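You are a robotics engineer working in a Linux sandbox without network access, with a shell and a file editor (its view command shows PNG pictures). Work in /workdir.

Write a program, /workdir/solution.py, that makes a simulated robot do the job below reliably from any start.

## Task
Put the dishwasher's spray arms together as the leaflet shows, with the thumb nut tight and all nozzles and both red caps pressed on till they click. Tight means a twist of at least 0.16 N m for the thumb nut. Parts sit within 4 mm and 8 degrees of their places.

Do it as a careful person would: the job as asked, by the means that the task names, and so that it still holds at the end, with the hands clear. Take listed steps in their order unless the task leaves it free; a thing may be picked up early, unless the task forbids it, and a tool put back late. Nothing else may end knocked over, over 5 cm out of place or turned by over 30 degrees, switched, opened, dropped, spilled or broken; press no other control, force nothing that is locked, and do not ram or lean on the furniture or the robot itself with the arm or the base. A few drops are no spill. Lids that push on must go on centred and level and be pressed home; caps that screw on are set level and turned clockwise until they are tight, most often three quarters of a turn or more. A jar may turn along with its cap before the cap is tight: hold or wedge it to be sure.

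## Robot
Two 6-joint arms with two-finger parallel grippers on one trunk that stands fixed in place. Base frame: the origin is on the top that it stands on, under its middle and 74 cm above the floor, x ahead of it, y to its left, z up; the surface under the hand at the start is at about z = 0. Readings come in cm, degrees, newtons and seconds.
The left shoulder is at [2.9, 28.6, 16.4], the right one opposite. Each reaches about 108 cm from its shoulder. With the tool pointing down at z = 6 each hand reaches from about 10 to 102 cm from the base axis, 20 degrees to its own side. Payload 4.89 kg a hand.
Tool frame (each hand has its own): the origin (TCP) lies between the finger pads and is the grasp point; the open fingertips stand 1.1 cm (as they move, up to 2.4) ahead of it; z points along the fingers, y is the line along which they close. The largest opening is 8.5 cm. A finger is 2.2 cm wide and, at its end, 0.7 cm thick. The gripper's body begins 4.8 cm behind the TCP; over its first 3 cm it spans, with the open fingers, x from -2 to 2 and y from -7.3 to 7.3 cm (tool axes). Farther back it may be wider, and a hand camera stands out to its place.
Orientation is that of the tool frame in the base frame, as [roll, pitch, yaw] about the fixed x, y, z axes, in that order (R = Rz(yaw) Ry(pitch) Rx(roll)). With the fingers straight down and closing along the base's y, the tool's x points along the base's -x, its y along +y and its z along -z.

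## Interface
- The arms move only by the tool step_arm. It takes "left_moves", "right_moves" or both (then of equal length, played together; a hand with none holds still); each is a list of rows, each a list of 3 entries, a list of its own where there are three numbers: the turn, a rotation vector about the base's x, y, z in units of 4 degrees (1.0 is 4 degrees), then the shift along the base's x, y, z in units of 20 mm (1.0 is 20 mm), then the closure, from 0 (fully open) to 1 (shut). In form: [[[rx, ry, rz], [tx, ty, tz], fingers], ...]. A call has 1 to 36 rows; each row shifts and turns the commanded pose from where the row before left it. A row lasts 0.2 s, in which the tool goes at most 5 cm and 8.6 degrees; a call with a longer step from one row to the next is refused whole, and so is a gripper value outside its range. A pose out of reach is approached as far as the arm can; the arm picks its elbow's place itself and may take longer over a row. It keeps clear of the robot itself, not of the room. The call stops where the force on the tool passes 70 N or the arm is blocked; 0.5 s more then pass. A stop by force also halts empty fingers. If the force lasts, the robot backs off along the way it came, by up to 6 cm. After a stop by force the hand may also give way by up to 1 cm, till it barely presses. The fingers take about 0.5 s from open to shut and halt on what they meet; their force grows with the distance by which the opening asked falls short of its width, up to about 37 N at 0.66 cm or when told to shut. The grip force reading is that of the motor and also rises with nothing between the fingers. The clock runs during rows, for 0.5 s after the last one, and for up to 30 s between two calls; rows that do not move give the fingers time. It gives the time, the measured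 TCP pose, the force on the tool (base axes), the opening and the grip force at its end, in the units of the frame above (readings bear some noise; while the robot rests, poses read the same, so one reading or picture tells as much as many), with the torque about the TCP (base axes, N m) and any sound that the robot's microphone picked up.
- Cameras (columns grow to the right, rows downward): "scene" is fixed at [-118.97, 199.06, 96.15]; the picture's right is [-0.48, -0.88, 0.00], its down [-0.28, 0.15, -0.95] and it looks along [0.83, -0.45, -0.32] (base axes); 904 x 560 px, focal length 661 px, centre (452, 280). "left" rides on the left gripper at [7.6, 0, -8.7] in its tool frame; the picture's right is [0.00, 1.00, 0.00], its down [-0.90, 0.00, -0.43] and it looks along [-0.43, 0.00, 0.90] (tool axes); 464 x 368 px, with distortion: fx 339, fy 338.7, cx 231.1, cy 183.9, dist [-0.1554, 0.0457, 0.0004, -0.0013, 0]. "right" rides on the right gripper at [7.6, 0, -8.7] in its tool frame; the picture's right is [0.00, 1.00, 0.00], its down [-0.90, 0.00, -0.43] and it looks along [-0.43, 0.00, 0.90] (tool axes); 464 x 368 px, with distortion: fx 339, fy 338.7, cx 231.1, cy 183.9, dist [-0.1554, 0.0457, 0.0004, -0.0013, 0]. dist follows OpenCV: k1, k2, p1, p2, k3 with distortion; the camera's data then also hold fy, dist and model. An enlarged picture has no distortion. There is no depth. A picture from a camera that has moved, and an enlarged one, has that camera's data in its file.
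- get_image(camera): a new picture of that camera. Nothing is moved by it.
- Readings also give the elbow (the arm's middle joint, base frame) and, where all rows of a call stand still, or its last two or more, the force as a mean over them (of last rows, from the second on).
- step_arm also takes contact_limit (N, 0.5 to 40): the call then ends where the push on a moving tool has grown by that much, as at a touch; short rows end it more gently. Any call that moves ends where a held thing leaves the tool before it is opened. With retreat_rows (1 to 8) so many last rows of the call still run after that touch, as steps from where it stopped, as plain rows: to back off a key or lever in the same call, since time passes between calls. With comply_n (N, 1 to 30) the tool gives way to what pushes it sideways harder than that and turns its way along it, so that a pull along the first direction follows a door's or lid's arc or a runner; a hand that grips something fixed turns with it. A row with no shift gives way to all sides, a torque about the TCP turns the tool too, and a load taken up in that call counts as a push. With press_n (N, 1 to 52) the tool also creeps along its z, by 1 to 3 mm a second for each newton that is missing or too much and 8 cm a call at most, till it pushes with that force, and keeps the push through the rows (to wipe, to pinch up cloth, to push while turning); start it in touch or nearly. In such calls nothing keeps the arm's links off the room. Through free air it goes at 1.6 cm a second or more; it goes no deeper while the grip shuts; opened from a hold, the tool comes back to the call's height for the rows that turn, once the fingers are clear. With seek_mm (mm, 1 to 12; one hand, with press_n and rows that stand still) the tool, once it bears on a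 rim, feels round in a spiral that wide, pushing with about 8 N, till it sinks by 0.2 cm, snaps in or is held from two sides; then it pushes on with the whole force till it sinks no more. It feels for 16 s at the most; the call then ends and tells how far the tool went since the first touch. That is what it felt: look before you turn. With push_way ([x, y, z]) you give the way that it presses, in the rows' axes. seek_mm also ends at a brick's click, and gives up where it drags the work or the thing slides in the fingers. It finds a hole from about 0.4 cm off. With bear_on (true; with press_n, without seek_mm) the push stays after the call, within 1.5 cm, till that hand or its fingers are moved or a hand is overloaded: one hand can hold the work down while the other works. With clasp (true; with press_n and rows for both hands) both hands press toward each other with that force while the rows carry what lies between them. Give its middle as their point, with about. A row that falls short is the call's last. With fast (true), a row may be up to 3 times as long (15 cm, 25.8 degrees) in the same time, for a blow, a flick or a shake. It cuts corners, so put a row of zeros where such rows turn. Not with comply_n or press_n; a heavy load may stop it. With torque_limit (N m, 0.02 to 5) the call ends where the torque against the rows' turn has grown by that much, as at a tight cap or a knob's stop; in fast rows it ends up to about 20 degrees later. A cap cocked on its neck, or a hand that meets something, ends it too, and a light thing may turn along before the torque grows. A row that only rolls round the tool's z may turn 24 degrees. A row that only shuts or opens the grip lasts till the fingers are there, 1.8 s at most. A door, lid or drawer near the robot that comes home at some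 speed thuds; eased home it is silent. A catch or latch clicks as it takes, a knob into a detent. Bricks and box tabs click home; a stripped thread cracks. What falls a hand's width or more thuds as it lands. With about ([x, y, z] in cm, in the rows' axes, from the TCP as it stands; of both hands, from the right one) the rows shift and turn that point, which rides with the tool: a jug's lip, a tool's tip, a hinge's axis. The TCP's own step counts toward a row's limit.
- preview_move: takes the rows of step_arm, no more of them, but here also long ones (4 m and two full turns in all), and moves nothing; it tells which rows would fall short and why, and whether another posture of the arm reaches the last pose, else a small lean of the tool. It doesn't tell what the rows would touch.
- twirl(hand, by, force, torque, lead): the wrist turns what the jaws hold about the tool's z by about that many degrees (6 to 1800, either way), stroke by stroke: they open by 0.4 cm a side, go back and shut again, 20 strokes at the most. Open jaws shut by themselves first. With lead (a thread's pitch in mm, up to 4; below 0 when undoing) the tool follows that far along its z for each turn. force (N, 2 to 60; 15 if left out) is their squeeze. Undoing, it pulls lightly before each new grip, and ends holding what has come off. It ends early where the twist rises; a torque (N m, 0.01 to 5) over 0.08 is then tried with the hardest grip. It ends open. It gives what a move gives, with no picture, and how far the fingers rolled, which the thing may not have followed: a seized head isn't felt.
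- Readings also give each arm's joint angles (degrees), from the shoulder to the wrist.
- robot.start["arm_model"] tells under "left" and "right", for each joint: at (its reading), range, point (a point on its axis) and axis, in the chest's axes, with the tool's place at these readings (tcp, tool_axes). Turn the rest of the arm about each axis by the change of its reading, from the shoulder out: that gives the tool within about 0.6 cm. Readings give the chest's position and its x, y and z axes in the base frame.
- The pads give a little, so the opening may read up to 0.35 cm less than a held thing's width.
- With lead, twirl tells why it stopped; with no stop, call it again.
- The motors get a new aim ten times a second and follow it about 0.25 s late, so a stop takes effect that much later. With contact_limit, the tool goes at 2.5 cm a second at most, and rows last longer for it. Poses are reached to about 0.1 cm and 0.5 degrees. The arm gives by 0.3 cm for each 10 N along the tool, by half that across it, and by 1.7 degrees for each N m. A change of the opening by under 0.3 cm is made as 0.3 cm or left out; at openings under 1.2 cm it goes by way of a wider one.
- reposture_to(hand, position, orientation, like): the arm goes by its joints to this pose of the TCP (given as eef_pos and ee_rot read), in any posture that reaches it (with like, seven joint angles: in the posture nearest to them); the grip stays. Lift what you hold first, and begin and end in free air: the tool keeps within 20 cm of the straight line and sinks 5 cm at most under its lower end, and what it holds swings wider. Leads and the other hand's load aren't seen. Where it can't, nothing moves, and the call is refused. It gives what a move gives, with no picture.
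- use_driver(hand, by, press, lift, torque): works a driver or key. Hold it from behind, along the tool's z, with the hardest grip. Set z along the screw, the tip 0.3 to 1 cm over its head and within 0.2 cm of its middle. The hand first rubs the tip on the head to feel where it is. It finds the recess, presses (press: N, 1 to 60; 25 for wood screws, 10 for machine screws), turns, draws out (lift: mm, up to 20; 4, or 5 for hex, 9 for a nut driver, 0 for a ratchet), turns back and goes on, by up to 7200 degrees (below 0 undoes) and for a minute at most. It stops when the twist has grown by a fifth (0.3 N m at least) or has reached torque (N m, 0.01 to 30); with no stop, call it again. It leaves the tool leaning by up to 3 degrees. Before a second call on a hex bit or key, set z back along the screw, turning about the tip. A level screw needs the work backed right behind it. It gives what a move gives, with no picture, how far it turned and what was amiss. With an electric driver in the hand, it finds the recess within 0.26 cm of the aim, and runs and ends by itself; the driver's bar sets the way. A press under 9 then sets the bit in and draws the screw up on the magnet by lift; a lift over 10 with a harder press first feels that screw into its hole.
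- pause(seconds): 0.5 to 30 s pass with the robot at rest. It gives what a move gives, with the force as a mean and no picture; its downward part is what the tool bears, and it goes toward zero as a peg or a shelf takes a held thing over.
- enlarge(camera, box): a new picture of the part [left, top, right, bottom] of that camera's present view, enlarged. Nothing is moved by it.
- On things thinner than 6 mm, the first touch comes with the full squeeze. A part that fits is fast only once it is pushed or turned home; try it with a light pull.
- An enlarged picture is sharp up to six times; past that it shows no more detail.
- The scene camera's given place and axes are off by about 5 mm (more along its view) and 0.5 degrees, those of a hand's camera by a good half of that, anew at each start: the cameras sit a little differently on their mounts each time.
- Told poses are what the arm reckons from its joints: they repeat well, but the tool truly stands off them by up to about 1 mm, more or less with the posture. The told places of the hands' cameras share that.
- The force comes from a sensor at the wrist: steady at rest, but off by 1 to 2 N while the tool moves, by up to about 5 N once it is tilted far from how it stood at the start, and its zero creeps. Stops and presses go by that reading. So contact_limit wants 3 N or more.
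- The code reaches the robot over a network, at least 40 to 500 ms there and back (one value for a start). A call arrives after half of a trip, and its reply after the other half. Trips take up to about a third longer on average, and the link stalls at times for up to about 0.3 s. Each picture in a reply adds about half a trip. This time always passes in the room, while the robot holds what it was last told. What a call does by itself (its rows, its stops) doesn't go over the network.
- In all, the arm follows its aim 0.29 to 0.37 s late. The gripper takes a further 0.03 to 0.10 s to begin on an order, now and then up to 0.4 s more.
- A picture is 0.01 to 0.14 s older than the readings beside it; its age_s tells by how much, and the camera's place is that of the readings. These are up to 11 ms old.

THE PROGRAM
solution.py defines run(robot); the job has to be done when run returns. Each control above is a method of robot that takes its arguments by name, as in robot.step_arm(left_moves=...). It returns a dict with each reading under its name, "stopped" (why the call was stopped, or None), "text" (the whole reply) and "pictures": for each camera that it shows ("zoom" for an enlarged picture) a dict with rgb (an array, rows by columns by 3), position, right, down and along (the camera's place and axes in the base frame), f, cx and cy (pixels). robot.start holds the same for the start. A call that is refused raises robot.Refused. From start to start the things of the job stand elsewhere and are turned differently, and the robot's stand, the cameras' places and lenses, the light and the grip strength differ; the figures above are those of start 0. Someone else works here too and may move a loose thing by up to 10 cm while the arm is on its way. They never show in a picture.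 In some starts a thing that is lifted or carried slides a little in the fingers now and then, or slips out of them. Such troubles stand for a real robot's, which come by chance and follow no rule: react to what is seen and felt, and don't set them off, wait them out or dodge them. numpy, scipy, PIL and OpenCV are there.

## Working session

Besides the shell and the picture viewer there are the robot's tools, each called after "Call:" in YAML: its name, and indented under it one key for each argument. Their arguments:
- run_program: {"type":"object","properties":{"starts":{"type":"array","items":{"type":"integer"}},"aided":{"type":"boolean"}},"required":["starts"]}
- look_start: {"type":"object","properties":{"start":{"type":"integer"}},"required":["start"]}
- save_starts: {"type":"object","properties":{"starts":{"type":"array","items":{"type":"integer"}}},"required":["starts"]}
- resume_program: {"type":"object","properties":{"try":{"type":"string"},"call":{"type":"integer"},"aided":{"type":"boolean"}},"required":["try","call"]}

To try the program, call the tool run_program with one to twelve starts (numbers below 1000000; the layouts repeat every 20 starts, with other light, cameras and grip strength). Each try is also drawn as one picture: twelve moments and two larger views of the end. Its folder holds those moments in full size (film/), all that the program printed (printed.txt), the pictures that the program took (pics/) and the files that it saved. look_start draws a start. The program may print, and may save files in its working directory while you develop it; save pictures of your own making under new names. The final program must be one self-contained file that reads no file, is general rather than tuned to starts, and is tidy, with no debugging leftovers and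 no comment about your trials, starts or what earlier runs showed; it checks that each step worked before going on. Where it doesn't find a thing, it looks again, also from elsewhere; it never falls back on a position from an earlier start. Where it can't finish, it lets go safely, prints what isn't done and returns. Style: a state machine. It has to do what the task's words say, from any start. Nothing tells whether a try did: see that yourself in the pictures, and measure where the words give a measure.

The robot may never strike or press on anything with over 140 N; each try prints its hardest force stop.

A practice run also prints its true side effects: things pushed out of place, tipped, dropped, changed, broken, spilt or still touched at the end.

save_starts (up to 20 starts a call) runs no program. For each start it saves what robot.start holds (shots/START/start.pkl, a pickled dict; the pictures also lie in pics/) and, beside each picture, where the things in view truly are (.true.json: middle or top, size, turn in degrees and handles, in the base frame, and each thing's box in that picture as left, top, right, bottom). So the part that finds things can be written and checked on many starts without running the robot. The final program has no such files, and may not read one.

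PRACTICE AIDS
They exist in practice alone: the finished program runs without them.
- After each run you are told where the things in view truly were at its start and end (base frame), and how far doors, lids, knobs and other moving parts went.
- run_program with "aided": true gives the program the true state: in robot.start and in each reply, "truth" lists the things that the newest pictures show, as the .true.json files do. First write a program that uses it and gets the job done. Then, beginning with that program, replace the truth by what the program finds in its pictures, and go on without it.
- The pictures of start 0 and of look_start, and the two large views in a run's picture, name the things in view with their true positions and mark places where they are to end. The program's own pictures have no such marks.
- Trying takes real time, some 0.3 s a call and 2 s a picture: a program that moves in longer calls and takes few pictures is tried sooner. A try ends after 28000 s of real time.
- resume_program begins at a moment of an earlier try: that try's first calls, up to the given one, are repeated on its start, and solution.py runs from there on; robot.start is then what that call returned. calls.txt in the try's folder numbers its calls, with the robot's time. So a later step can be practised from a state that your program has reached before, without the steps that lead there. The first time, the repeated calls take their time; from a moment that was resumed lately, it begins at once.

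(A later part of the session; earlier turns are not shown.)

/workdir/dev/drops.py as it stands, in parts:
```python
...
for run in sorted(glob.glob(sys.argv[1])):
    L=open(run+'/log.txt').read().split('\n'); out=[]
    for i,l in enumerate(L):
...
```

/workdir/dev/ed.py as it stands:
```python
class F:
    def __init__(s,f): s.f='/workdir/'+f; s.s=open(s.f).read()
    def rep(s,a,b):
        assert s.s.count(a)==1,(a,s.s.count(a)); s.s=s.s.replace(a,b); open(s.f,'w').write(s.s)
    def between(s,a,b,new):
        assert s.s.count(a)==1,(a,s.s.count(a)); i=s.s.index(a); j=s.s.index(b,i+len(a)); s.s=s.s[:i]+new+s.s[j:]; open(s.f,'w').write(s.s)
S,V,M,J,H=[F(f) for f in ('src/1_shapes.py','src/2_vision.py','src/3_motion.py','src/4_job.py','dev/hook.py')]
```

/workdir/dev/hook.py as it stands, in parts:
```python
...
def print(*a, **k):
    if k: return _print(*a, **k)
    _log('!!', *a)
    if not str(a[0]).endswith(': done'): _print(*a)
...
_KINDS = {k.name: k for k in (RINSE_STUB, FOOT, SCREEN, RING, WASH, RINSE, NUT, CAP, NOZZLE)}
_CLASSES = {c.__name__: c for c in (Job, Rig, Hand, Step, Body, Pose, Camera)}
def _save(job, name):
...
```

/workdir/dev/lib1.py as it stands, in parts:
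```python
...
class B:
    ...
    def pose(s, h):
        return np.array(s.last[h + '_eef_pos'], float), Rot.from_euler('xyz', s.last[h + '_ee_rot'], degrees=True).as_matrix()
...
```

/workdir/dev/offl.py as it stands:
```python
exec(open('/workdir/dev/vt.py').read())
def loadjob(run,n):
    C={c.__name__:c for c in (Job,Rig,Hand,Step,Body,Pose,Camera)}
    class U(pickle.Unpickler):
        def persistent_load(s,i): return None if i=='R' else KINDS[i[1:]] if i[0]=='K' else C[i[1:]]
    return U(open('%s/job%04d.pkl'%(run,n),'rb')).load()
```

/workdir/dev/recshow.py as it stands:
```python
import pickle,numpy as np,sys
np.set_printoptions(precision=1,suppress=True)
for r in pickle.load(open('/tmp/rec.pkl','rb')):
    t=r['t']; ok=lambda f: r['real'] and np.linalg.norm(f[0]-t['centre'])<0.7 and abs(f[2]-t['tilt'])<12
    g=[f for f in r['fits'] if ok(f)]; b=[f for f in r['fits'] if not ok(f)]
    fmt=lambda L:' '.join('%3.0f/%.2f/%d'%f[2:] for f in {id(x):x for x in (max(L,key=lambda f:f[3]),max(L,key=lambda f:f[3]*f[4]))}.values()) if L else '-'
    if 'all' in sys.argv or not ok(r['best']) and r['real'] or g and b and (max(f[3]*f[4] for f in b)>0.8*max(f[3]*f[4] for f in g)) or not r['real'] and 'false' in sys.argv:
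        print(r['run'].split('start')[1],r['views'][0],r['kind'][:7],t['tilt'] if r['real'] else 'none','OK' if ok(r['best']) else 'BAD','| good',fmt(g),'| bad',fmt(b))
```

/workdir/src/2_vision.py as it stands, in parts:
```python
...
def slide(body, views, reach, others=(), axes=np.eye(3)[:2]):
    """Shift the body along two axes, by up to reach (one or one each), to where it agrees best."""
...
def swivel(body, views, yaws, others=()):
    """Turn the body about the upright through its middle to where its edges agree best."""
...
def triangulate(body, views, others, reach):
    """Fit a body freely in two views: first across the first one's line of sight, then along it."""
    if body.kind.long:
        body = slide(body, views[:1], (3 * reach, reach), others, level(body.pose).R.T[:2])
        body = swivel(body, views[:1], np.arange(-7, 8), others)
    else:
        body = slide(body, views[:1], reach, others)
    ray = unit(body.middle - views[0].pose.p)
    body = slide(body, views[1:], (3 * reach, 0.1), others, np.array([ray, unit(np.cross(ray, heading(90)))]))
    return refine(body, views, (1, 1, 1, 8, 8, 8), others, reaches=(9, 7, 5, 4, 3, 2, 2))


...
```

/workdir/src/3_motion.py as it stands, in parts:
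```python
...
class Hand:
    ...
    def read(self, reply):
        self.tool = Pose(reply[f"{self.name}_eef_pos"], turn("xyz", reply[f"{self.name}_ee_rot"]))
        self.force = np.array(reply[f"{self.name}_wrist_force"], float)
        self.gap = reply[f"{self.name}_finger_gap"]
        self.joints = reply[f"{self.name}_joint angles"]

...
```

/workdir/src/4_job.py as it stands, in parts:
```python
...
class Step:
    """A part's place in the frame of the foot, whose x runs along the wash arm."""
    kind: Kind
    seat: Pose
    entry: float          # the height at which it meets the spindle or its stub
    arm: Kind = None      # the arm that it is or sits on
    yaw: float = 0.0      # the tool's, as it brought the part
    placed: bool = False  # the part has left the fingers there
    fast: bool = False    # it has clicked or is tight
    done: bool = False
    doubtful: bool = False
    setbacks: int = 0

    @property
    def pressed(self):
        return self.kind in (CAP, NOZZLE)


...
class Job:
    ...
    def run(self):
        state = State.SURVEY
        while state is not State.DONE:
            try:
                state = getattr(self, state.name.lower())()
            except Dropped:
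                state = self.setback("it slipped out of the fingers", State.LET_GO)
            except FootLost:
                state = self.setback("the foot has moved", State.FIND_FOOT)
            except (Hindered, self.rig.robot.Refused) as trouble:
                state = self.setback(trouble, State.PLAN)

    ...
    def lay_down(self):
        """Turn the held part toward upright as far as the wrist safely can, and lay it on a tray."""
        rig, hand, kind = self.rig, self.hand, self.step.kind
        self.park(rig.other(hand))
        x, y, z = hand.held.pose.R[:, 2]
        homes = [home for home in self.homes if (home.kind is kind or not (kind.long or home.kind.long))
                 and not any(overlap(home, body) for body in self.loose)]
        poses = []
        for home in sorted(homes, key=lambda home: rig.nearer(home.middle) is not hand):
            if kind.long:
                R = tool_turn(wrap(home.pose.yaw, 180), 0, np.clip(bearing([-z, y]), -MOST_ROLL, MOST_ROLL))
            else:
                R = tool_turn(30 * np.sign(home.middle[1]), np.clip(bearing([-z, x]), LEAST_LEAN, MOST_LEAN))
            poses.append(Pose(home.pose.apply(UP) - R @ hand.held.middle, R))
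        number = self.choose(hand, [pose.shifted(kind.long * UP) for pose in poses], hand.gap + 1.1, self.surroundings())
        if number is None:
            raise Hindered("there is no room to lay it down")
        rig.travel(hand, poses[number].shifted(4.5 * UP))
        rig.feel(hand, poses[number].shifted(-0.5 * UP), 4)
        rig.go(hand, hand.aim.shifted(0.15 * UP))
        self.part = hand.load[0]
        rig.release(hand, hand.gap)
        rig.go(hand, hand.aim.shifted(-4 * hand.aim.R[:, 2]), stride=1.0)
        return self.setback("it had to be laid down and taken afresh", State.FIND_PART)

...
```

Call:
run_program:
  starts: [140,141,142,143,145,146,147,162]
  aided: true

```text
start 140: the program crashed; ended at 242 s after 124 calls; force stops 0; side effects: none; picture: runs/022_start140/film.png
truly, at the start (base frame, cm): spindle foot middle [27.0, 2.9, 4.6], turned -150.0 degrees; filter screen middle [44.1, 40.4, 1.1], turned -89.0 degrees; bearing ring middle [33.1, 42.6, 0.9], turned -89.0 degrees; wash arm middle [37.4, 28.2, 1.7], turned 1.0 degrees; rinse arm middle [37.5, -26.5, 1.7], turned -90.0 degrees; thumb nut middle [47.5, -38.0, 1.2], turned 0.0 degrees; rinse nozzle middle [39.4, -34.0, 1.3], turned 0.0 degrees; rinse nozzle middle [39.4, -41.5, 1.3], turned 0.0 degrees; flushing cap middle [26.1, 43.0, 1.1], turned 1.0 degrees; flushing cap middle [26.2, 36.0, 1.1], turned 1.0 degrees; right wash arm tray middle [37.5, -34.5, 0.7], turned -90.0 degrees; wash arm leaflet middle [64.5, 0.0, 13.3], turned -90.0 degrees; left wash arm tray middle [37.2, 35.7, 0.7], turned -89.0 degrees
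truly, at the end (base frame, cm): spindle foot middle [27.0, 2.9, 4.6], turned -150.0 degrees; filter screen middle [44.1, 40.4, 1.1], turned -89.0 degrees; bearing ring middle [33.1, 42.6, 0.9], turned -89.0 degrees; wash arm middle [37.4, 28.2, 1.7], turned 1.0 degrees; rinse arm middle [37.5, -26.5, 1.7], turned -89.0 degrees; thumb nut middle [42.2, -35.4, 1.9], turned 99.0 degrees; rinse nozzle middle [27.0, -34.0, 1.3], turned 0.0 degrees; rinse nozzle middle [27.0, -41.5, 1.3], turned 0.0 degrees; rinse nozzle middle [33.2, -34.0, 1.3], turned 0.0 degrees; rinse nozzle middle [33.2, -41.5, 1.3], turned 0.0 degrees; rinse nozzle middle [39.4, -34.0, 1.3], turned 0.0 degrees; rinse nozzle middle [39.4, -41.5, 1.3], turned 0.0 degrees; flushing cap middle [26.1, 43.0, 1.1], turned 1.0 degrees; flushing cap middle [32.0, 34.7, 1.1], turned 175.0 degrees; left wash arm tray middle [37.2, 35.7, 0.7], turned -89.0 degrees; right wash arm tray middle [37.5, -34.5, 0.7], turned -90.0 degrees
FAILED thumb nut
Traceback (most recent call last):
  File "solution.py", line 1753, in run
    job = Job(_Robot(robot)); job.run()
                              ~~~~~~~^^
  File "solution.py", line 1042, in run
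    state = getattr(self, state.name.lower())()
  File "solution.py", line 1683, in g
    if name in ('PLAN', 'TIGHTEN', 'CHECK', 'FIND_PART'): _save(self, name)
                                                          ~~~~~^^^^^^^^^^^^
  File "solution.py", line 1740, in _save
    with open('job%04d.pkl' % _G['n'], 'wb') as f: P(f, protocol=2).dump((job, name, _G['n']))
                                                   ~~~~~~~~~~~~~~~~~~~~~^^^^^^^^^^^^^^^^^^^^^^
_pickle.PicklingError: Can't pickle <class '<run_path>.Way'>: import of module '<run_path>' failed

start 141: the program ran to its end; ended at 395 s after 176 calls; force stops 0; side effects: none; picture: runs/022_start141/film.png
truly, at the start (base frame, cm): spindle foot middle [35.6, -15.9, 4.6], turned -175.0 degrees; filter screen middle [38.9, 30.8, 1.1], turned -93.0 degrees; bearing ring middle [28.1, 33.8, 0.9], turned -93.0 degrees; wash arm middle [31.4, 19.2, 1.7], turned -3.0 degrees; rinse arm middle [32.5, -36.5, 1.7], turned -90.0 degrees; flushing cap middle [21.1, 34.7, 1.1], turned -3.0 degrees; wash arm leaflet middle [59.5, -10.0, 13.3], turned -90.0 degrees; red staff t-shirt middle [13.8, -73.7, 4.4], its own corners (two of the hem, then the upper outer ends) [[12.9, -64.3, 0.5], [15.7, -74.7, 0.2], [0.8, -65.6, 1.2], [19.7, -66.7, 0.1]], the middle of its top edge [10.5, -84.8, 0.5], 12% lying open; left wash arm tray middle [31.7, 26.7, 0.7], turned -93.0 degrees
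truly, at the end (base frame, cm): spindle foot middle [35.6, -15.9, 4.6], turned -175.0 degrees; filter screen middle [38.9, 30.8, 1.1], turned -93.0 degrees; bearing ring middle [28.1, 33.8, 0.9], turned -93.0 degrees; wash arm middle [31.4, 19.2, 1.7], turned -3.0 degrees; rinse arm middle [32.5, -36.5, 1.7], turned -90.0 degrees; thumb nut middle [42.4, -48.0, 1.2], turned 170.0 degrees; rinse nozzle middle [28.2, -44.0, 1.3], turned 0.0 degrees; rinse nozzle middle [28.2, -51.5, 1.3], turned 0.0 degrees; rinse nozzle middle [34.4, -44.0, 1.3], turned 0.0 degrees; rinse nozzle middle [37.7, -47.6, 1.1], turned -129.0 degrees; flushing cap middle [27.9, 31.2, 1.4], turned -59.0 degrees; flushing cap middle [20.8, 27.7, 1.1], turned -3.0 degrees; right wash arm tray middle [32.5, -44.5, 0.7], turned -90.0 degrees; left wash arm tray middle [31.7, 26.7, 0.7], turned -93.0 degrees; wash arm leaflet middle [59.5, -10.0, 13.3], turned -90.0 degrees; red staff t-shirt middle [13.8, -73.7, 4.4], its own corners (two of the hem, then the upper outer ends) [[12.9, -64.3, 0.5], [15.7, -74.7, 0.2], [0.8, -65.6, 1.2], [19.7, -66.7, 0.1]], the middle of its top edge [10.5, -84.8, 0.5], 12% lying open
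FAILED red cap
FAILED nozzle
Not done: nozzle

start 142: the program ran to its end; ended at 397 s after 225 calls; force stops 0; side effects: none; picture: runs/022_start142/film.png
truly, at the start (base frame, cm): spindle foot middle [27.5, -15.4, 4.6], turned 162.0 degrees; filter screen middle [44.3, 35.4, 1.1], turned -91.0 degrees; bearing ring middle [33.4, 38.1, 0.9], turned -91.0 degrees; wash arm middle [37.0, 23.5, 1.7], turned -1.0 degrees; rinse arm middle [37.5, -31.5, 1.7], turned -90.0 degrees; thumb nut middle [47.5, -43.0, 1.2], turned 0.0 degrees; rinse nozzle middle [27.0, -46.5, 1.3], turned 0.0 degrees; rinse nozzle middle [33.2, -46.5, 1.3], turned 0.0 degrees; rinse nozzle middle [39.4, -39.0, 1.3], turned 0.0 degrees; rinse nozzle middle [39.4, -46.5, 1.3], turned 0.0 degrees; flushing cap middle [26.4, 38.8, 1.1], turned -1.0 degrees; red staff t-shirt middle [18.8, -68.7, 4.4], its own corners (two of the hem, then the upper outer ends) [[17.9, -59.3, 0.5], [20.7, -69.7, 0.2], [5.8, -60.6, 1.2], [24.7, -61.7, 0.1]], the middle of its top edge [15.5, -79.8, 0.5], 12% lying open; wash arm leaflet middle [64.5, -5.0, 13.3], turned -90.0 degrees; left wash arm tray middle [37.2, 31.0, 0.7], turned -91.0 degrees
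truly, at the end (base frame, cm): spindle foot middle [27.5, -15.4, 4.6], turned 162.0 degrees; filter screen middle [44.3, 35.4, 1.1], turned -91.0 degrees; bearing ring middle [33.4, 38.1, 0.9], turned -92.0 degrees; wash arm middle [37.0, 23.5, 1.7], turned -1.0 degrees; rinse arm middle [37.5, -31.5, 1.7], turned -90.0 degrees; thumb nut middle [47.6, -43.1, 1.2], turned -151.0 degrees; rinse nozzle middle [27.0, -39.0, 1.3], turned 0.0 degrees; rinse nozzle middle [27.0, -46.5, 1.3], turned 0.0 degrees; rinse nozzle middle [33.2, -39.0, 1.3], turned 0.0 degrees; rinse nozzle middle [33.2, -46.5, 1.3], turned 0.0 degrees; rinse nozzle middle [39.4, -39.0, 1.3], turned 0.0 degrees; rinse nozzle middle [39.4, -46.5, 1.3], turned 0.0 degrees; flushing cap middle [23.7, 37.4, 1.1], turned 135.0 degrees; flushing cap middle [26.2, 31.8, 1.1], turned -1.0 degrees; right wash arm tray middle [37.5, -39.5, 0.7], turned -90.0 degrees; left wash arm tray middle [37.2, 31.0, 0.7], turned -91.0 degrees
FAILED red cap
Not done: red cap

start 143: the program crashed; ended at 457 s after 219 calls; force stops 0; side effects: none; picture: runs/022_start143/film.png
truly, at the start (base frame, cm): spindle foot middle [21.5, -3.4, 4.6], turned -20.0 degrees; filter screen middle [40.7, 32.4, 1.1], turned -92.0 degrees; bearing ring middle [29.8, 35.3, 0.9], turned -92.0 degrees; wash arm middle [33.3, 20.7, 1.7], turned -2.0 degrees; rinse arm middle [32.5, -36.5, 1.7], turned -90.0 degrees; thumb nut middle [42.5, -48.0, 1.2], turned 0.0 degrees; flushing cap middle [22.9, 36.1, 1.1], turned -2.0 degrees; flushing cap middle [22.6, 29.1, 1.1], turned -2.0 degrees; wash arm leaflet middle [57.9, -8.6, 13.3], turned -92.0 degrees; red staff t-shirt middle [13.8, -73.7, 4.4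], its own corners (two of the hem, then the upper outer ends) [[12.9, -64.3, 0.5], [15.7, -74.7, 0.2], [0.8, -65.6, 1.2], [19.7, -66.7, 0.1]], the middle of its top edge [10.5, -84.8, 0.5], 12% lying open
truly, at the end (base frame, cm): spindle foot middle [21.5, -3.4, 4.6], turned -20.0 degrees; filter screen middle [40.7, 32.4, 1.1], turned -92.0 degrees; bearing ring middle [29.8, 35.3, 0.9], turned -92.0 degrees; wash arm middle [33.3, 20.7, 1.7], turned -2.0 degrees; rinse arm middle [32.5, -36.5, 1.7], turned -90.0 degrees; thumb nut middle [39.9, -47.6, 1.2], turned 23.0 degrees; rinse nozzle middle [34.4, -44.0, 1.3], turned 0.0 degrees; flushing cap middle [22.9, 36.1, 1.1], turned -2.0 degrees; flushing cap middle [22.6, 29.1, 1.1], turned -2.0 degrees; right wash arm tray middle [32.5, -44.5, 0.7], turned -90.0 degrees; left wash arm tray middle [33.6, 28.2, 0.7], turned -92.0 degrees; wash arm leaflet middle [57.9, -8.6, 13.3], turned -92.0 degrees; red staff t-shirt middle [13.8, -73.7, 4.4], its own corners (two of the hem, then the upper outer ends) [[12.9, -64.3, 0.5], [15.7, -74.7, 0.2], [0.8, -65.6, 1.2], [19.7, -66.7, 0.1]], the middle of its top edge [10.5, -84.8, 0.5], 12% lying open
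truly, parts that move: calculator plus key slides from 0 (shut) to 4 (open) mm: -0 at the start, -0 to -0 on the way, -0 at the end; calculator minus key slides from 0 (shut) to 4 (open) mm: -0 at the start, -0 to -0 on the way, -0 at the end
Traceback (most recent call last):
  File "solution.py", line 1753, in run
    job = Job(_Robot(robot)); job.run()
                              ~~~~~~~^^
  File "solution.py", line 1042, in run
    state = getattr(self, state.name.lower())()
  File "solution.py", line 1683, in g
    if name in ('PLAN', 'TIGHTEN', 'CHECK', 'FIND_PART'): _save(self, name)
                                                          ~~~~~^^^^^^^^^^^^
  File "solution.py", line 1740, in _save
    with open('job%04d.pkl' % _G['n'], 'wb') as f: P(f, protocol=2).dump((job, name, _G['n']))
                                                   ~~~~~~~~~~~~~~~~~~~~~^^^^^^^^^^^^^^^^^^^^^^
_pickle.PicklingError: Can't pickle <class '<run_path>.Way'>: import of module '<run_path>' failed

start 145: the program ran to its end; ended at 430 s after 190 calls; force stops 0; side effects: none; picture: runs/022_start145/film.png
truly, at the start (base frame, cm): spindle foot middle [28.1, -4.8, 4.6], turned 101.0 degrees; filter screen middle [47.9, 39.2, 1.1], turned -78.0 degrees; bearing ring middle [36.6, 39.4, 0.9], turned -78.0 degrees; wash arm middle [43.5, 26.0, 1.7], turned 12.0 degrees; rinse arm middle [37.5, -31.5, 1.7], turned -90.0 degrees; thumb nut middle [47.5, -43.0, 1.2], turned 0.0 degrees; rinse nozzle middle [27.0, -39.0, 1.3], turned 0.0 degrees; rinse nozzle middle [33.2, -39.0, 1.3], turned 0.0 degrees; rinse nozzle middle [33.2, -46.5, 1.3], turned 0.0 degrees; rinse nozzle middle [39.4, -39.0, 1.3], turned 0.0 degrees; rinse nozzle middle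 [39.4, -46.5, 1.3], turned 0.0 degrees; flushing cap middle [29.7, 38.5, 1.1], turned 12.0 degrees; flushing cap middle [31.1, 31.6, 1.1], turned 12.0 degrees; wash arm leaflet middle [64.5, -5.0, 13.3], turned -90.0 degrees; right wash arm tray middle [37.5, -39.5, 0.7], turned -90.0 degrees; left wash arm tray middle [42.0, 33.3, 0.7], turned -78.0 degrees
truly, at the end (base frame, cm): spindle foot middle [28.1, -4.8, 4.6], turned 101.0 degrees; filter screen middle [47.9, 39.1, 1.1], turned -78.0 degrees; bearing ring middle [36.7, 39.3, 0.9], turned -78.0 degrees; wash arm middle [43.2, 27.5, 1.7], turned 12.0 degrees; rinse arm middle [40.2, -35.3, 1.7], turned 100.0 degrees; thumb nut middle [47.5, -43.0, 1.2], turned 0.0 degrees; rinse nozzle middle [27.5, -39.8, 1.3], turned -2.0 degrees; rinse nozzle middle [27.0, -46.5, 1.3], turned 0.0 degrees; rinse nozzle middle [33.2, -39.0, 1.3], turned 0.0 degrees; rinse nozzle middle [33.2, -46.5, 1.3], turned 0.0 degrees; rinse nozzle middle [39.4, -39.0, 1.3], turned 0.0 degrees; rinse nozzle middle [39.4, -46.5, 1.3], turned 0.0 degrees; flushing cap middle [29.7, 38.4, 1.1], turned 12.0 degrees; flushing cap middle [31.1, 31.5, 1.1], turned 12.0 degrees; right wash arm tray middle [37.5, -39.5, 0.7], turned -90.0 degrees; left wash arm tray middle [42.0, 33.3, 0.7], turned -78.0 degrees
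FAILED wash arm
FAILED rinse arm
Not done: rinse arm

start 146: the program crashed; ended at 192 s after 100 calls; force stops 0; side effects: none; picture: runs/022_start146/film.png
truly, at the start (base frame, cm): spindle foot middle [29.9, 0.7, 4.6], turned 5.0 degrees; filter screen middle [46.4, 40.4, 1.1], turned -93.0 degrees; wash arm middle [38.7, 28.8, 1.7], turned -3.0 degrees; rinse arm middle [37.5, -26.5, 1.7], turned -90.0 degrees; thumb nut middle [47.5, -38.0, 1.2], turned 0.0 degrees; rinse nozzle middle [39.4, -34.0, 1.3], turned 0.0 degrees; rinse nozzle middle [39.4, -41.5, 1.3], turned 0.0 degrees; wash arm leaflet middle [64.5, 0.0, 13.3], turned -90.0 degrees; left wash arm tray middle [39.1, 36.2, 0.7], turned -93.0 degrees; right wash arm tray middle [37.5, -34.5, 0.7], turned -90.0 degrees
truly, at the end (base frame, cm): spindle foot middle [29.9, 0.7, 4.6], turned 5.0 degrees; filter screen middle [46.4, 40.4, 1.1], turned -93.0 degrees; bearing ring middle [35.5, 43.4, 0.9], turned -93.0 degrees; wash arm middle [38.7, 28.8, 1.7], turned -3.0 degrees; rinse arm middle [37.5, -26.5, 1.7], turned -90.0 degrees; thumb nut middle [50.3, -44.0, 1.2], turned 32.0 degrees; rinse nozzle middle [39.4, -34.0, 1.3], turned 0.0 degrees; rinse nozzle middle [39.4, -41.5, 1.3], turned 0.0 degrees; flushing cap middle [28.6, 44.3, 1.1], turned -3.0 degrees; flushing cap middle [28.2, 37.3, 1.1], turned -3.0 degrees; right wash arm tray middle [37.5, -34.5, 0.7], turned -90.0 degrees; left wash arm tray middle [39.1, 36.2, 0.7], turned -93.0 degrees; red staff t-shirt middle [18.8, -63.7, 4.4], its own corners (two of the hem, then the upper outer ends) [[17.9, -54.3, 0.5], [20.7, -64.7, 0.2], [5.8, -55.6, 1.2], [24.7, -56.7, 0.1]], the middle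 of its top edge [15.5, -74.8, 0.5], 12% lying open; wash arm leaflet middle [64.5, 0.0, 13.3], turned -90.0 degrees
Traceback (most recent call last):
  File "solution.py", line 1753, in run
    job = Job(_Robot(robot)); job.run()
                              ~~~~~~~^^
  File "solution.py", line 1042, in run
    state = getattr(self, state.name.lower())()
  File "solution.py", line 1683, in g
    if name in ('PLAN', 'TIGHTEN', 'CHECK', 'FIND_PART'): _save(self, name)
                                                          ~~~~~^^^^^^^^^^^^
  File "solution.py", line 1740, in _save
    with open('job%04d.pkl' % _G['n'], 'wb') as f: P(f, protocol=2).dump((job, name, _G['n']))
                                                   ~~~~~~~~~~~~~~~~~~~~~^^^^^^^^^^^^^^^^^^^^^^
_pickle.PicklingError: Can't pickle <class '<run_path>.Way'>: import of module '<run_path>' failed

start 147: the program crashed; ended at 99 s after 43 calls; force stops 0; side effects: none; picture: runs/022_start147/film.png
truly, at the start (base frame, cm): spindle foot middle [36.7, 2.0, 4.6], turned 40.0 degrees; filter screen middle [47.1, 36.4, 1.1], turned -92.0 degrees; wash arm middle [39.6, 24.7, 1.7], turned -2.0 degrees; rinse arm middle [37.5, -31.5, 1.7], turned -90.0 degrees; thumb nut middle [47.5, -43.0, 1.2], turned 0.0 degrees; rinse nozzle middle [39.4, -39.0, 1.3], turned 0.0 degrees; rinse nozzle middle [39.4, -46.5, 1.3], turned 0.0 degrees; wash arm leaflet middle [64.5, -5.0, 13.3], turned -90.0 degrees; left wash arm tray middle [39.9, 32.2, 0.7], turned -92.0 degrees; right wash arm tray middle [37.5, -39.5, 0.7], turned -90.0 degrees
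truly, at the end (base frame, cm): spindle foot middle [36.7, 2.0, 4.6], turned 40.0 degrees; filter screen middle [47.4, 36.8, 1.1], turned -93.0 degrees; bearing ring middle [36.6, 39.9, 0.9], turned -93.0 degrees; wash arm middle [41.3, 21.5, 1.7], turned -4.0 degrees; rinse arm middle [37.5, -31.5, 1.7], turned -90.0 degrees; thumb nut middle [47.5, -43.0, 1.2], turned 0.0 degrees; rinse nozzle middle [27.0, -39.0, 1.3], turned 0.0 degrees; rinse nozzle middle [27.0, -46.5, 1.3], turned 0.0 degrees; rinse nozzle middle [33.2, -39.0, 1.3], turned 0.0 degrees; rinse nozzle middle [33.2, -46.5, 1.3], turned 0.0 degrees; rinse nozzle middle [39.4, -39.0, 1.3], turned 0.0 degrees; rinse nozzle middle [39.4, -46.5, 1.3], turned 0.0 degrees; flushing cap middle [29.7, 40.8, 1.1], turned -4.0 degrees; flushing cap middle [29.2, 33.8, 1.1], turned -3.0 degrees; left wash arm tray middle [40.2, 32.6, 0.7], turned -94.0 degrees; right wash arm tray middle [37.5, -39.5, 0.7], turned -90.0 degrees
Traceback (most recent call last):
  File "solution.py", line 1753, in run
    job = Job(_Robot(robot)); job.run()
                              ~~~~~~~^^
  File "solution.py", line 1042, in run
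    state = getattr(self, state.name.lower())()
  File "solution.py", line 1683, in g
    if name in ('PLAN', 'TIGHTEN', 'CHECK', 'FIND_PART'): _save(self, name)
                                                          ~~~~~^^^^^^^^^^^^
  File "solution.py", line 1740, in _save
    with open('job%04d.pkl' % _G['n'], 'wb') as f: P(f, protocol=2).dump((job, name, _G['n']))
                                                   ~~~~~~~~~~~~~~~~~~~~~^^^^^^^^^^^^^^^^^^^^^^
_pickle.PicklingError: Can't pickle <class '<run_path>.Way'>: import of module '<run_path>' failed

start 162: the program ran to its end; ended at 360 s after 207 calls; force stops 0; side effects: none; picture: runs/022_start162/film.png
truly, at the start (base frame, cm): filter screen middle [44.3, 35.4, 1.1], turned -91.0 degrees; bearing ring middle [33.4, 38.1, 0.9], turned -91.0 degrees; wash arm middle [37.0, 23.5, 1.7], turned -1.0 degrees; rinse arm middle [37.5, -31.5, 1.7], turned -90.0 degrees; thumb nut middle [47.5, -43.0, 1.2], turned 0.0 degrees; wash arm leaflet middle [64.5, -5.0, 13.3], turned -90.0 degrees; right wash arm tray middle [37.5, -39.5, 0.7], turned -90.0 degrees; left wash arm tray middle [37.2, 31.0, 0.7], turned -91.0 degrees
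truly, at the end (base frame, cm): spindle foot middle [27.5, -15.4, 4.6], turned 162.0 degrees; filter screen middle [44.3, 35.4, 1.1], turned -91.0 degrees; bearing ring middle [33.4, 38.1, 0.9], turned -91.0 degrees; wash arm middle [37.0, 23.5, 1.7], turned -1.0 degrees; rinse arm middle [37.5, -31.5, 1.7], turned -90.0 degrees; thumb nut middle [47.5, -43.0, 1.2], turned -22.0 degrees; rinse nozzle middle [27.0, -39.0, 1.3], turned 0.0 degrees; rinse nozzle middle [27.0, -46.5, 1.3], turned 0.0 degrees; rinse nozzle middle [33.2, -39.0, 1.3], turned 0.0 degrees; rinse nozzle middle [33.2, -46.5, 1.3], turned 0.0 degrees; rinse nozzle middle [32.2, -35.1, 1.3], turned -1.0 degrees; rinse nozzle middle [39.4, -46.5, 1.3], turned 0.0 degrees; flushing cap middle [23.2, 42.0, 1.4], turned 57.0 degrees; flushing cap middle [26.2, 31.8, 1.1], turned -1.0 degrees; right wash arm tray middle [37.5, -39.5, 0.7], turned -90.0 degrees; left wash arm tray middle [37.2, 31.0, 0.7], turned -91.0 degrees
FAILED red cap
Not done: red cap
```

```bash
cd /workdir && sed -i 's/(Job, Rig, Hand, Step, Body, Pose, Camera)/(Job, Rig, Hand, Step, Body, Pose, Camera, Way)/' dev/hook.py dev/offl.py && cat > dev/ev.sh <<'E'
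#!/bin/bash
# ev.sh run  : setbacks and recognitions in short
python - "$1" <<'P'
import re,sys
out=[]
for l in open(sys.argv[1]+'/log.txt'):
    m=re.search(r'recognise \[(\d+).*?\[(.*?)\] yaw .*? tilt ([\d.]+) m ([\d.]+)(?: err \[(.*?)\] tilt (\d+))?',l)
    if m:
        p=[float(x) for x in m[2].split()]; e=sum(float(x)**2 for x in (m[5] or '99').split())**.5
        out.append('[%s %.0f,%.0f t%.0f/%s m%s%s]'%(m[1],p[0],p[1],float(m[3]),m[6],m[4][1:],' ERR%.1f'%e if e>.6 else ''))
    elif l.startswith('!! NEXT'): out.append('\n '+l.split()[-1]+':')
    elif l.startswith('!!') and not re.search('recovered|FAILED$|done$',l):
        out.append(re.sub(r'^(thumb nut|red cap|nozzle|wash arm|rinse arm|filter screen|bearing ring):? ','',l[3:].strip()).replace('it had to be laid down and taken afresh','LAID').replace('it slipped out of the fingers','slip').replace('the fingers ','').replace('there is no room to lay it down','NOROOM')+';')
    elif 'passed its limit' in l or 'blocked' in l: out.append('STOP'+l.split()[0])
s=' '.join(out); print(re.sub(r'((?:[^;\n]+;))\1{2,}',r'\1 xN',s))
P
E
for s in 140 141 142 143 145 146 147 162; do echo -n "--- $s"; dev/ev.sh runs/022_start$s; done
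```

```text
--- 140
 nut: slip; [32 42,-29 t0/0 m.64] RECOVERED thumb nut 1; 
 nut: slip; [48 46,-33 t0/0 m.58] RECOVERED thumb nut 1; 
 nut: slip; [64 42,-36 t90/90 m.49] [70 42,-36 t86/90 m.39] [74 72,-40 t96/90 m.30 ERR30.6] [80 42,-36 t87/90 m.39] [88 42,-36 t87/90 m.40] it is nowhere to be seen; FAILED thumb nut; 
 cap: slip; [115 24,33 t179/180 m.74] it is not where it was;
--- 141
 nut: slip; [32 30,-41 t0/0 m.73] RECOVERED thumb nut 1; 
 nut: slip; [48 40,-43 t179/180 m.73] LAID; [72 43,-48 t93/90 m.54] LAID; [94 42,-48 t0/0 m.84] RECOVERED thumb nut 3; 
 nut: slip; [109 46,-48 t0/0 m.80] RECOVERED thumb nut 1; 
 cap: slip; [143 28,31 t90/90 m.69] it lies out of reach; FAILED red cap; 
 nozzle: slip; [159 38,-48 t90/90 m.69] NOROOM; xN FAILED nozzle; Not done: nozzle;
--- 142
 nut: slip; [32 43,-35 t0/0 m.80] RECOVERED thumb nut 1; 
 nut: slip; [48 49,-37 t0/0 m.80] RECOVERED thumb nut 1; 
 nut: slip; [64 42,-35 t179/180 m.72] LAID; [86 47,-43 t36/90 m.33] [92 47,-43 t24/90 m.35 ERR1.2] [98 47,-43 t36/90 m.34] [104 47,-43 t90/90 m.77] LAID; [125 48,-43 t0/0 m.82] RECOVERED thumb nut 3; 
 cap: slip; [152 29,40 t90/90 m.65] LAID; [174 26,38 t91/90 m.72] LAID; [202 24,37 t180/180 m.53] NOROOM; xN FAILED red cap; Not done: red cap;
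--- 143
 nut: slip; [32 40,-41 t179/180 m.60] LAID; [56 42,-48 t176/90 m.27] [62 42,-48 t40/90 m.30] [66 77,-44 t95/90 m.22 ERR35.1] [70 70,-41 t80/90 m.36 ERR28.2] [76 42,-48 t40/90 m.30] [82 42,-48 t94/90 m.53] LAID; [104 42,-48 t0/0 m.62] RECOVERED thumb nut 3; 
 nut: slip; [119 38,-42 t178/180 m.46] [125 38,-42 t179/180 m.55] LAID; [148 43,-47 t7/90 m.33 ERR0.7] [154 42,-46 t88/90 m.35 ERR1.8] [158 72,-45 t95/90 m.28 ERR29.4] [162 75,-42 t91/90 m.17 ERR32.6] [168 42,-47 t34/90 m.30] [174 43,-47 t93/90 m.54] LAID; [196 42,-48 t0/0 m.58] RECOVERED thumb nut 3; 
 nut: slip; [211 40,-42 t178/180 m.55] it is not where it was;
--- 145
 arm: slip; [33 41,14 t0/0 m.63] RECOVERED wash arm 1; 
 arm: slip; [49 40,18 t25/25 m.70] RECOVERED wash arm 1; 
 arm: slip; [65 38,11 t0/180 m.37 ERR0.8] [72 38,12 t165/180 m.61] LAID; [92 43,27 t0/180 m.37 ERR0.8] [98 43,27 t0/180 m.36 ERR0.8] [102 48,47 t90/180 m.21 ERR20.2] [108 43,27 t0/180 m.37 ERR0.8] [114 43,27 t0/180 m.37 ERR0.8] [118 -9,-1 t6/180 m.25 ERR59.1] [125 43,27 t0/180 m.35 ERR0.9] [129 56,-2 t91/180 m.37 ERR32.4] [136 43,27 t0/180 m.35 ERR0.8] it is nowhere to be seen; FAILED wash arm; 
 arm: slip; [160 36,-33 t16/18 m.56] RECOVERED rinse arm 1; 
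 arm: slip; [176 40,-35 t98/142 m.44] NOROOM; xN FAILED rinse arm; Not done: rinse arm;
--- 146
 nut: slip; [32 41,-32 t180/180 m.71] LAID; [56 47,-38 t178/90 m.30] [62 47,-38 t171/90 m.32] [66 72,-40 t96/90 m.31 ERR24.9] [72 48,-38 t92/90 m.73] LAID; [94 48,-38 t0/0 m.73] it is not where it was;
--- 147
 arm: slip; [33 41,21 t0/0 m.66] did not close on it;
--- 162
 nut: slip; [32 40,-42 t179/180 m.64] LAID; [53 47,-42 t90/90 m.77] LAID; [74 48,-43 t0/0 m.77] RECOVERED thumb nut 3; 
 nut: slip; [89 45,-40 t179/180 m.75] LAID; [111 47,-43 t176/90 m.28 ERR1.5] [117 47,-43 t90/90 m.79] LAID; [138 47,-43 t0/0 m.78] RECOVERED thumb nut 3; 
 nut: slip; [153 41,-36 t0/0 m.71] RECOVERED thumb nut 1; 
 cap: slip; [181 23,42 t90/90 m.74] NOROOM; xN FAILED red cap; Not done: red cap;
```

```bash
cd /workdir && for s in 140 143 146; do grep -B3 "not where" runs/022_start$s/log.txt | grep "fit\|#" | cut -c1-170; done; python - <<'E'
exec(open('/workdir/dev/ed.py').read())
V.rep('''    else:
        body = slide(body, views[:1], reach, others)
''','''    else:
        body = slide(body, views[:1], reach, others)
        if 1 < body.pose.tilt < 179:
            body = slide(swivel(body, views[:1], np.arange(-20, 21, 4), others), views[:1], 0.3, others)
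''')
E
python dev/rec.py 'runs/022*' nut; python dev/recshow.py; grep -h "fit.*thumb nut" runs/022*/log.txt | grep "tilt 0.0" | grep -o " m 0.[0-9]*" | sort | uniq -c | tr '\n' ' '
```

```text
  #121 preview left hand would fall short: row 2, 3, 4, 5 (row 2: the arm would meet the robot's body; short by 3.0 cm and 12.0 degrees; no clear posture reaches the
  #123 242.0  l [23.96 32.3   7.44] [ 90.1 -30.1   0.2] F[-0.3 -1.5  0.6] g3.63  
    fit [124] red cap [22.88 31.92  2.1 ] yaw -0.1 tilt 179.3 moved [ 0.   -0.03  0.  ] m 0.05 err [-8.73 -2.69  0.27] tilt 180
  #216 preview right hand would fall short: row 4 (row 4: the arm would meet the robot's body; short by 7.2 cm and 0.0 degrees; another posture of the arm reaches th
  #218 456.5  r [ 39.75 -42.07   7.37] [ 60.2 -30.   -0.1] F[1.1 0.  0.2] g4.35  
    fit [219] thumb nut [ 39.83 -40.83   2.08] yaw -0.0 tilt 178.4 moved [-0.01 -0.01 -0.  ] m 0.11 err [-0.09  6.77  0.13] tilt 180
  #99 192.0  r [ 47.85 -37.79   7.35] [-0.1  0.1 -0.1] F[ 0.  -0.5  0.4] g4.48  
    fit [100] thumb nut [ 47.6 -36.8   0.5] yaw 0.2 tilt 0.0 moved [-0.01 -0.   -0.  ] m 0.07 err [-2.7   7.2   0.05] tilt 0
52 cpu 4.412246499884616
142 92 thumb n 90 BAD | good - | bad  39/0.32/149  86/0.31/155
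143 56 thumb n 90 BAD | good  84/0.24/121 | bad  30/0.31/148 179/0.26/183
143 62 thumb n 90 BAD | good - | bad  87/0.31/151
143 76 thumb n 90 BAD | good  90/0.26/129 | bad  91/0.34/159 179/0.29/199
143 148 thumb n 90 BAD | good  91/0.20/109 | bad  87/0.33/161
143 168 thumb n 90 BAD | good - | bad  88/0.31/153
143 174 thumb n 90 BAD | good  88/0.27/136 | bad   3/0.33/158 174/0.28/192
146 72 thumb n 90 OK | good  93/0.39/182 | bad  37/0.38/180
162 53 thumb n 90 BAD | good  89/0.30/152 | bad  39/0.35/165 169/0.31/201
162 111 thumb n 90 BAD | good  89/0.24/120 | bad  34/0.32/156 175/0.28/185
      1  m 0.07       1  m 0.69       1  m 0.72       3  m 0.79       3  m 0.80       3  m 0.81       2  m 0.82       2  m 0.83       2  m 0.84       1  m 0.87       1  m 0.89 
```

```bash
cd /workdir && ls && ls dev src && wc -l src/* && cat dev/build.sh && ls runs | tail -30
```

```text
__pycache__
dev
pics
runs
shots
solution.py
src
start0
dev:
build.sh
dims.py
dims2.py
drop.py
drops.py
ed.py
ev.sh
hook.py
lib0.py
lib1.py
meas.py
mont.py
multi.py
offl.py
pick1.py
press.py
rec.py
recov.py
recshow.py
refit.py
res.sh
show.py
t1.py
t2.py
t3.py
t4.py
torque.py
toss.py
tr.py
vt.py

src:
1_shapes.py
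2_vision.py
3_motion.py
4_job.py
  361 src/1_shapes.py
  350 src/2_vision.py
  184 src/3_motion.py
  718 src/4_job.py
 1613 total
#!/bin/bash
# build.sh [final | extra.py]
cd /workdir
cat src/*.py > solution.py
if [ "$1" != final ]; then cat dev/hook.py >> solution.py; [ -n "$1" ] && cat "$1" >> solution.py; fi
python -m py_compile solution.py && wc -l solution.py
019_start101
019_start102
019_start103
019_start104
019_start105
019_start106
019_start107
019_start124
019_start125
019_start126
019_start127
020_start140
020_start141
020_start142
020_start143
020_start144
020_start145
020_start146
020_start147
020_start160
020_start161
021_start0
022_start140
022_start141
022_start142
022_start143
022_start145
022_start146
022_start147
022_start162
```

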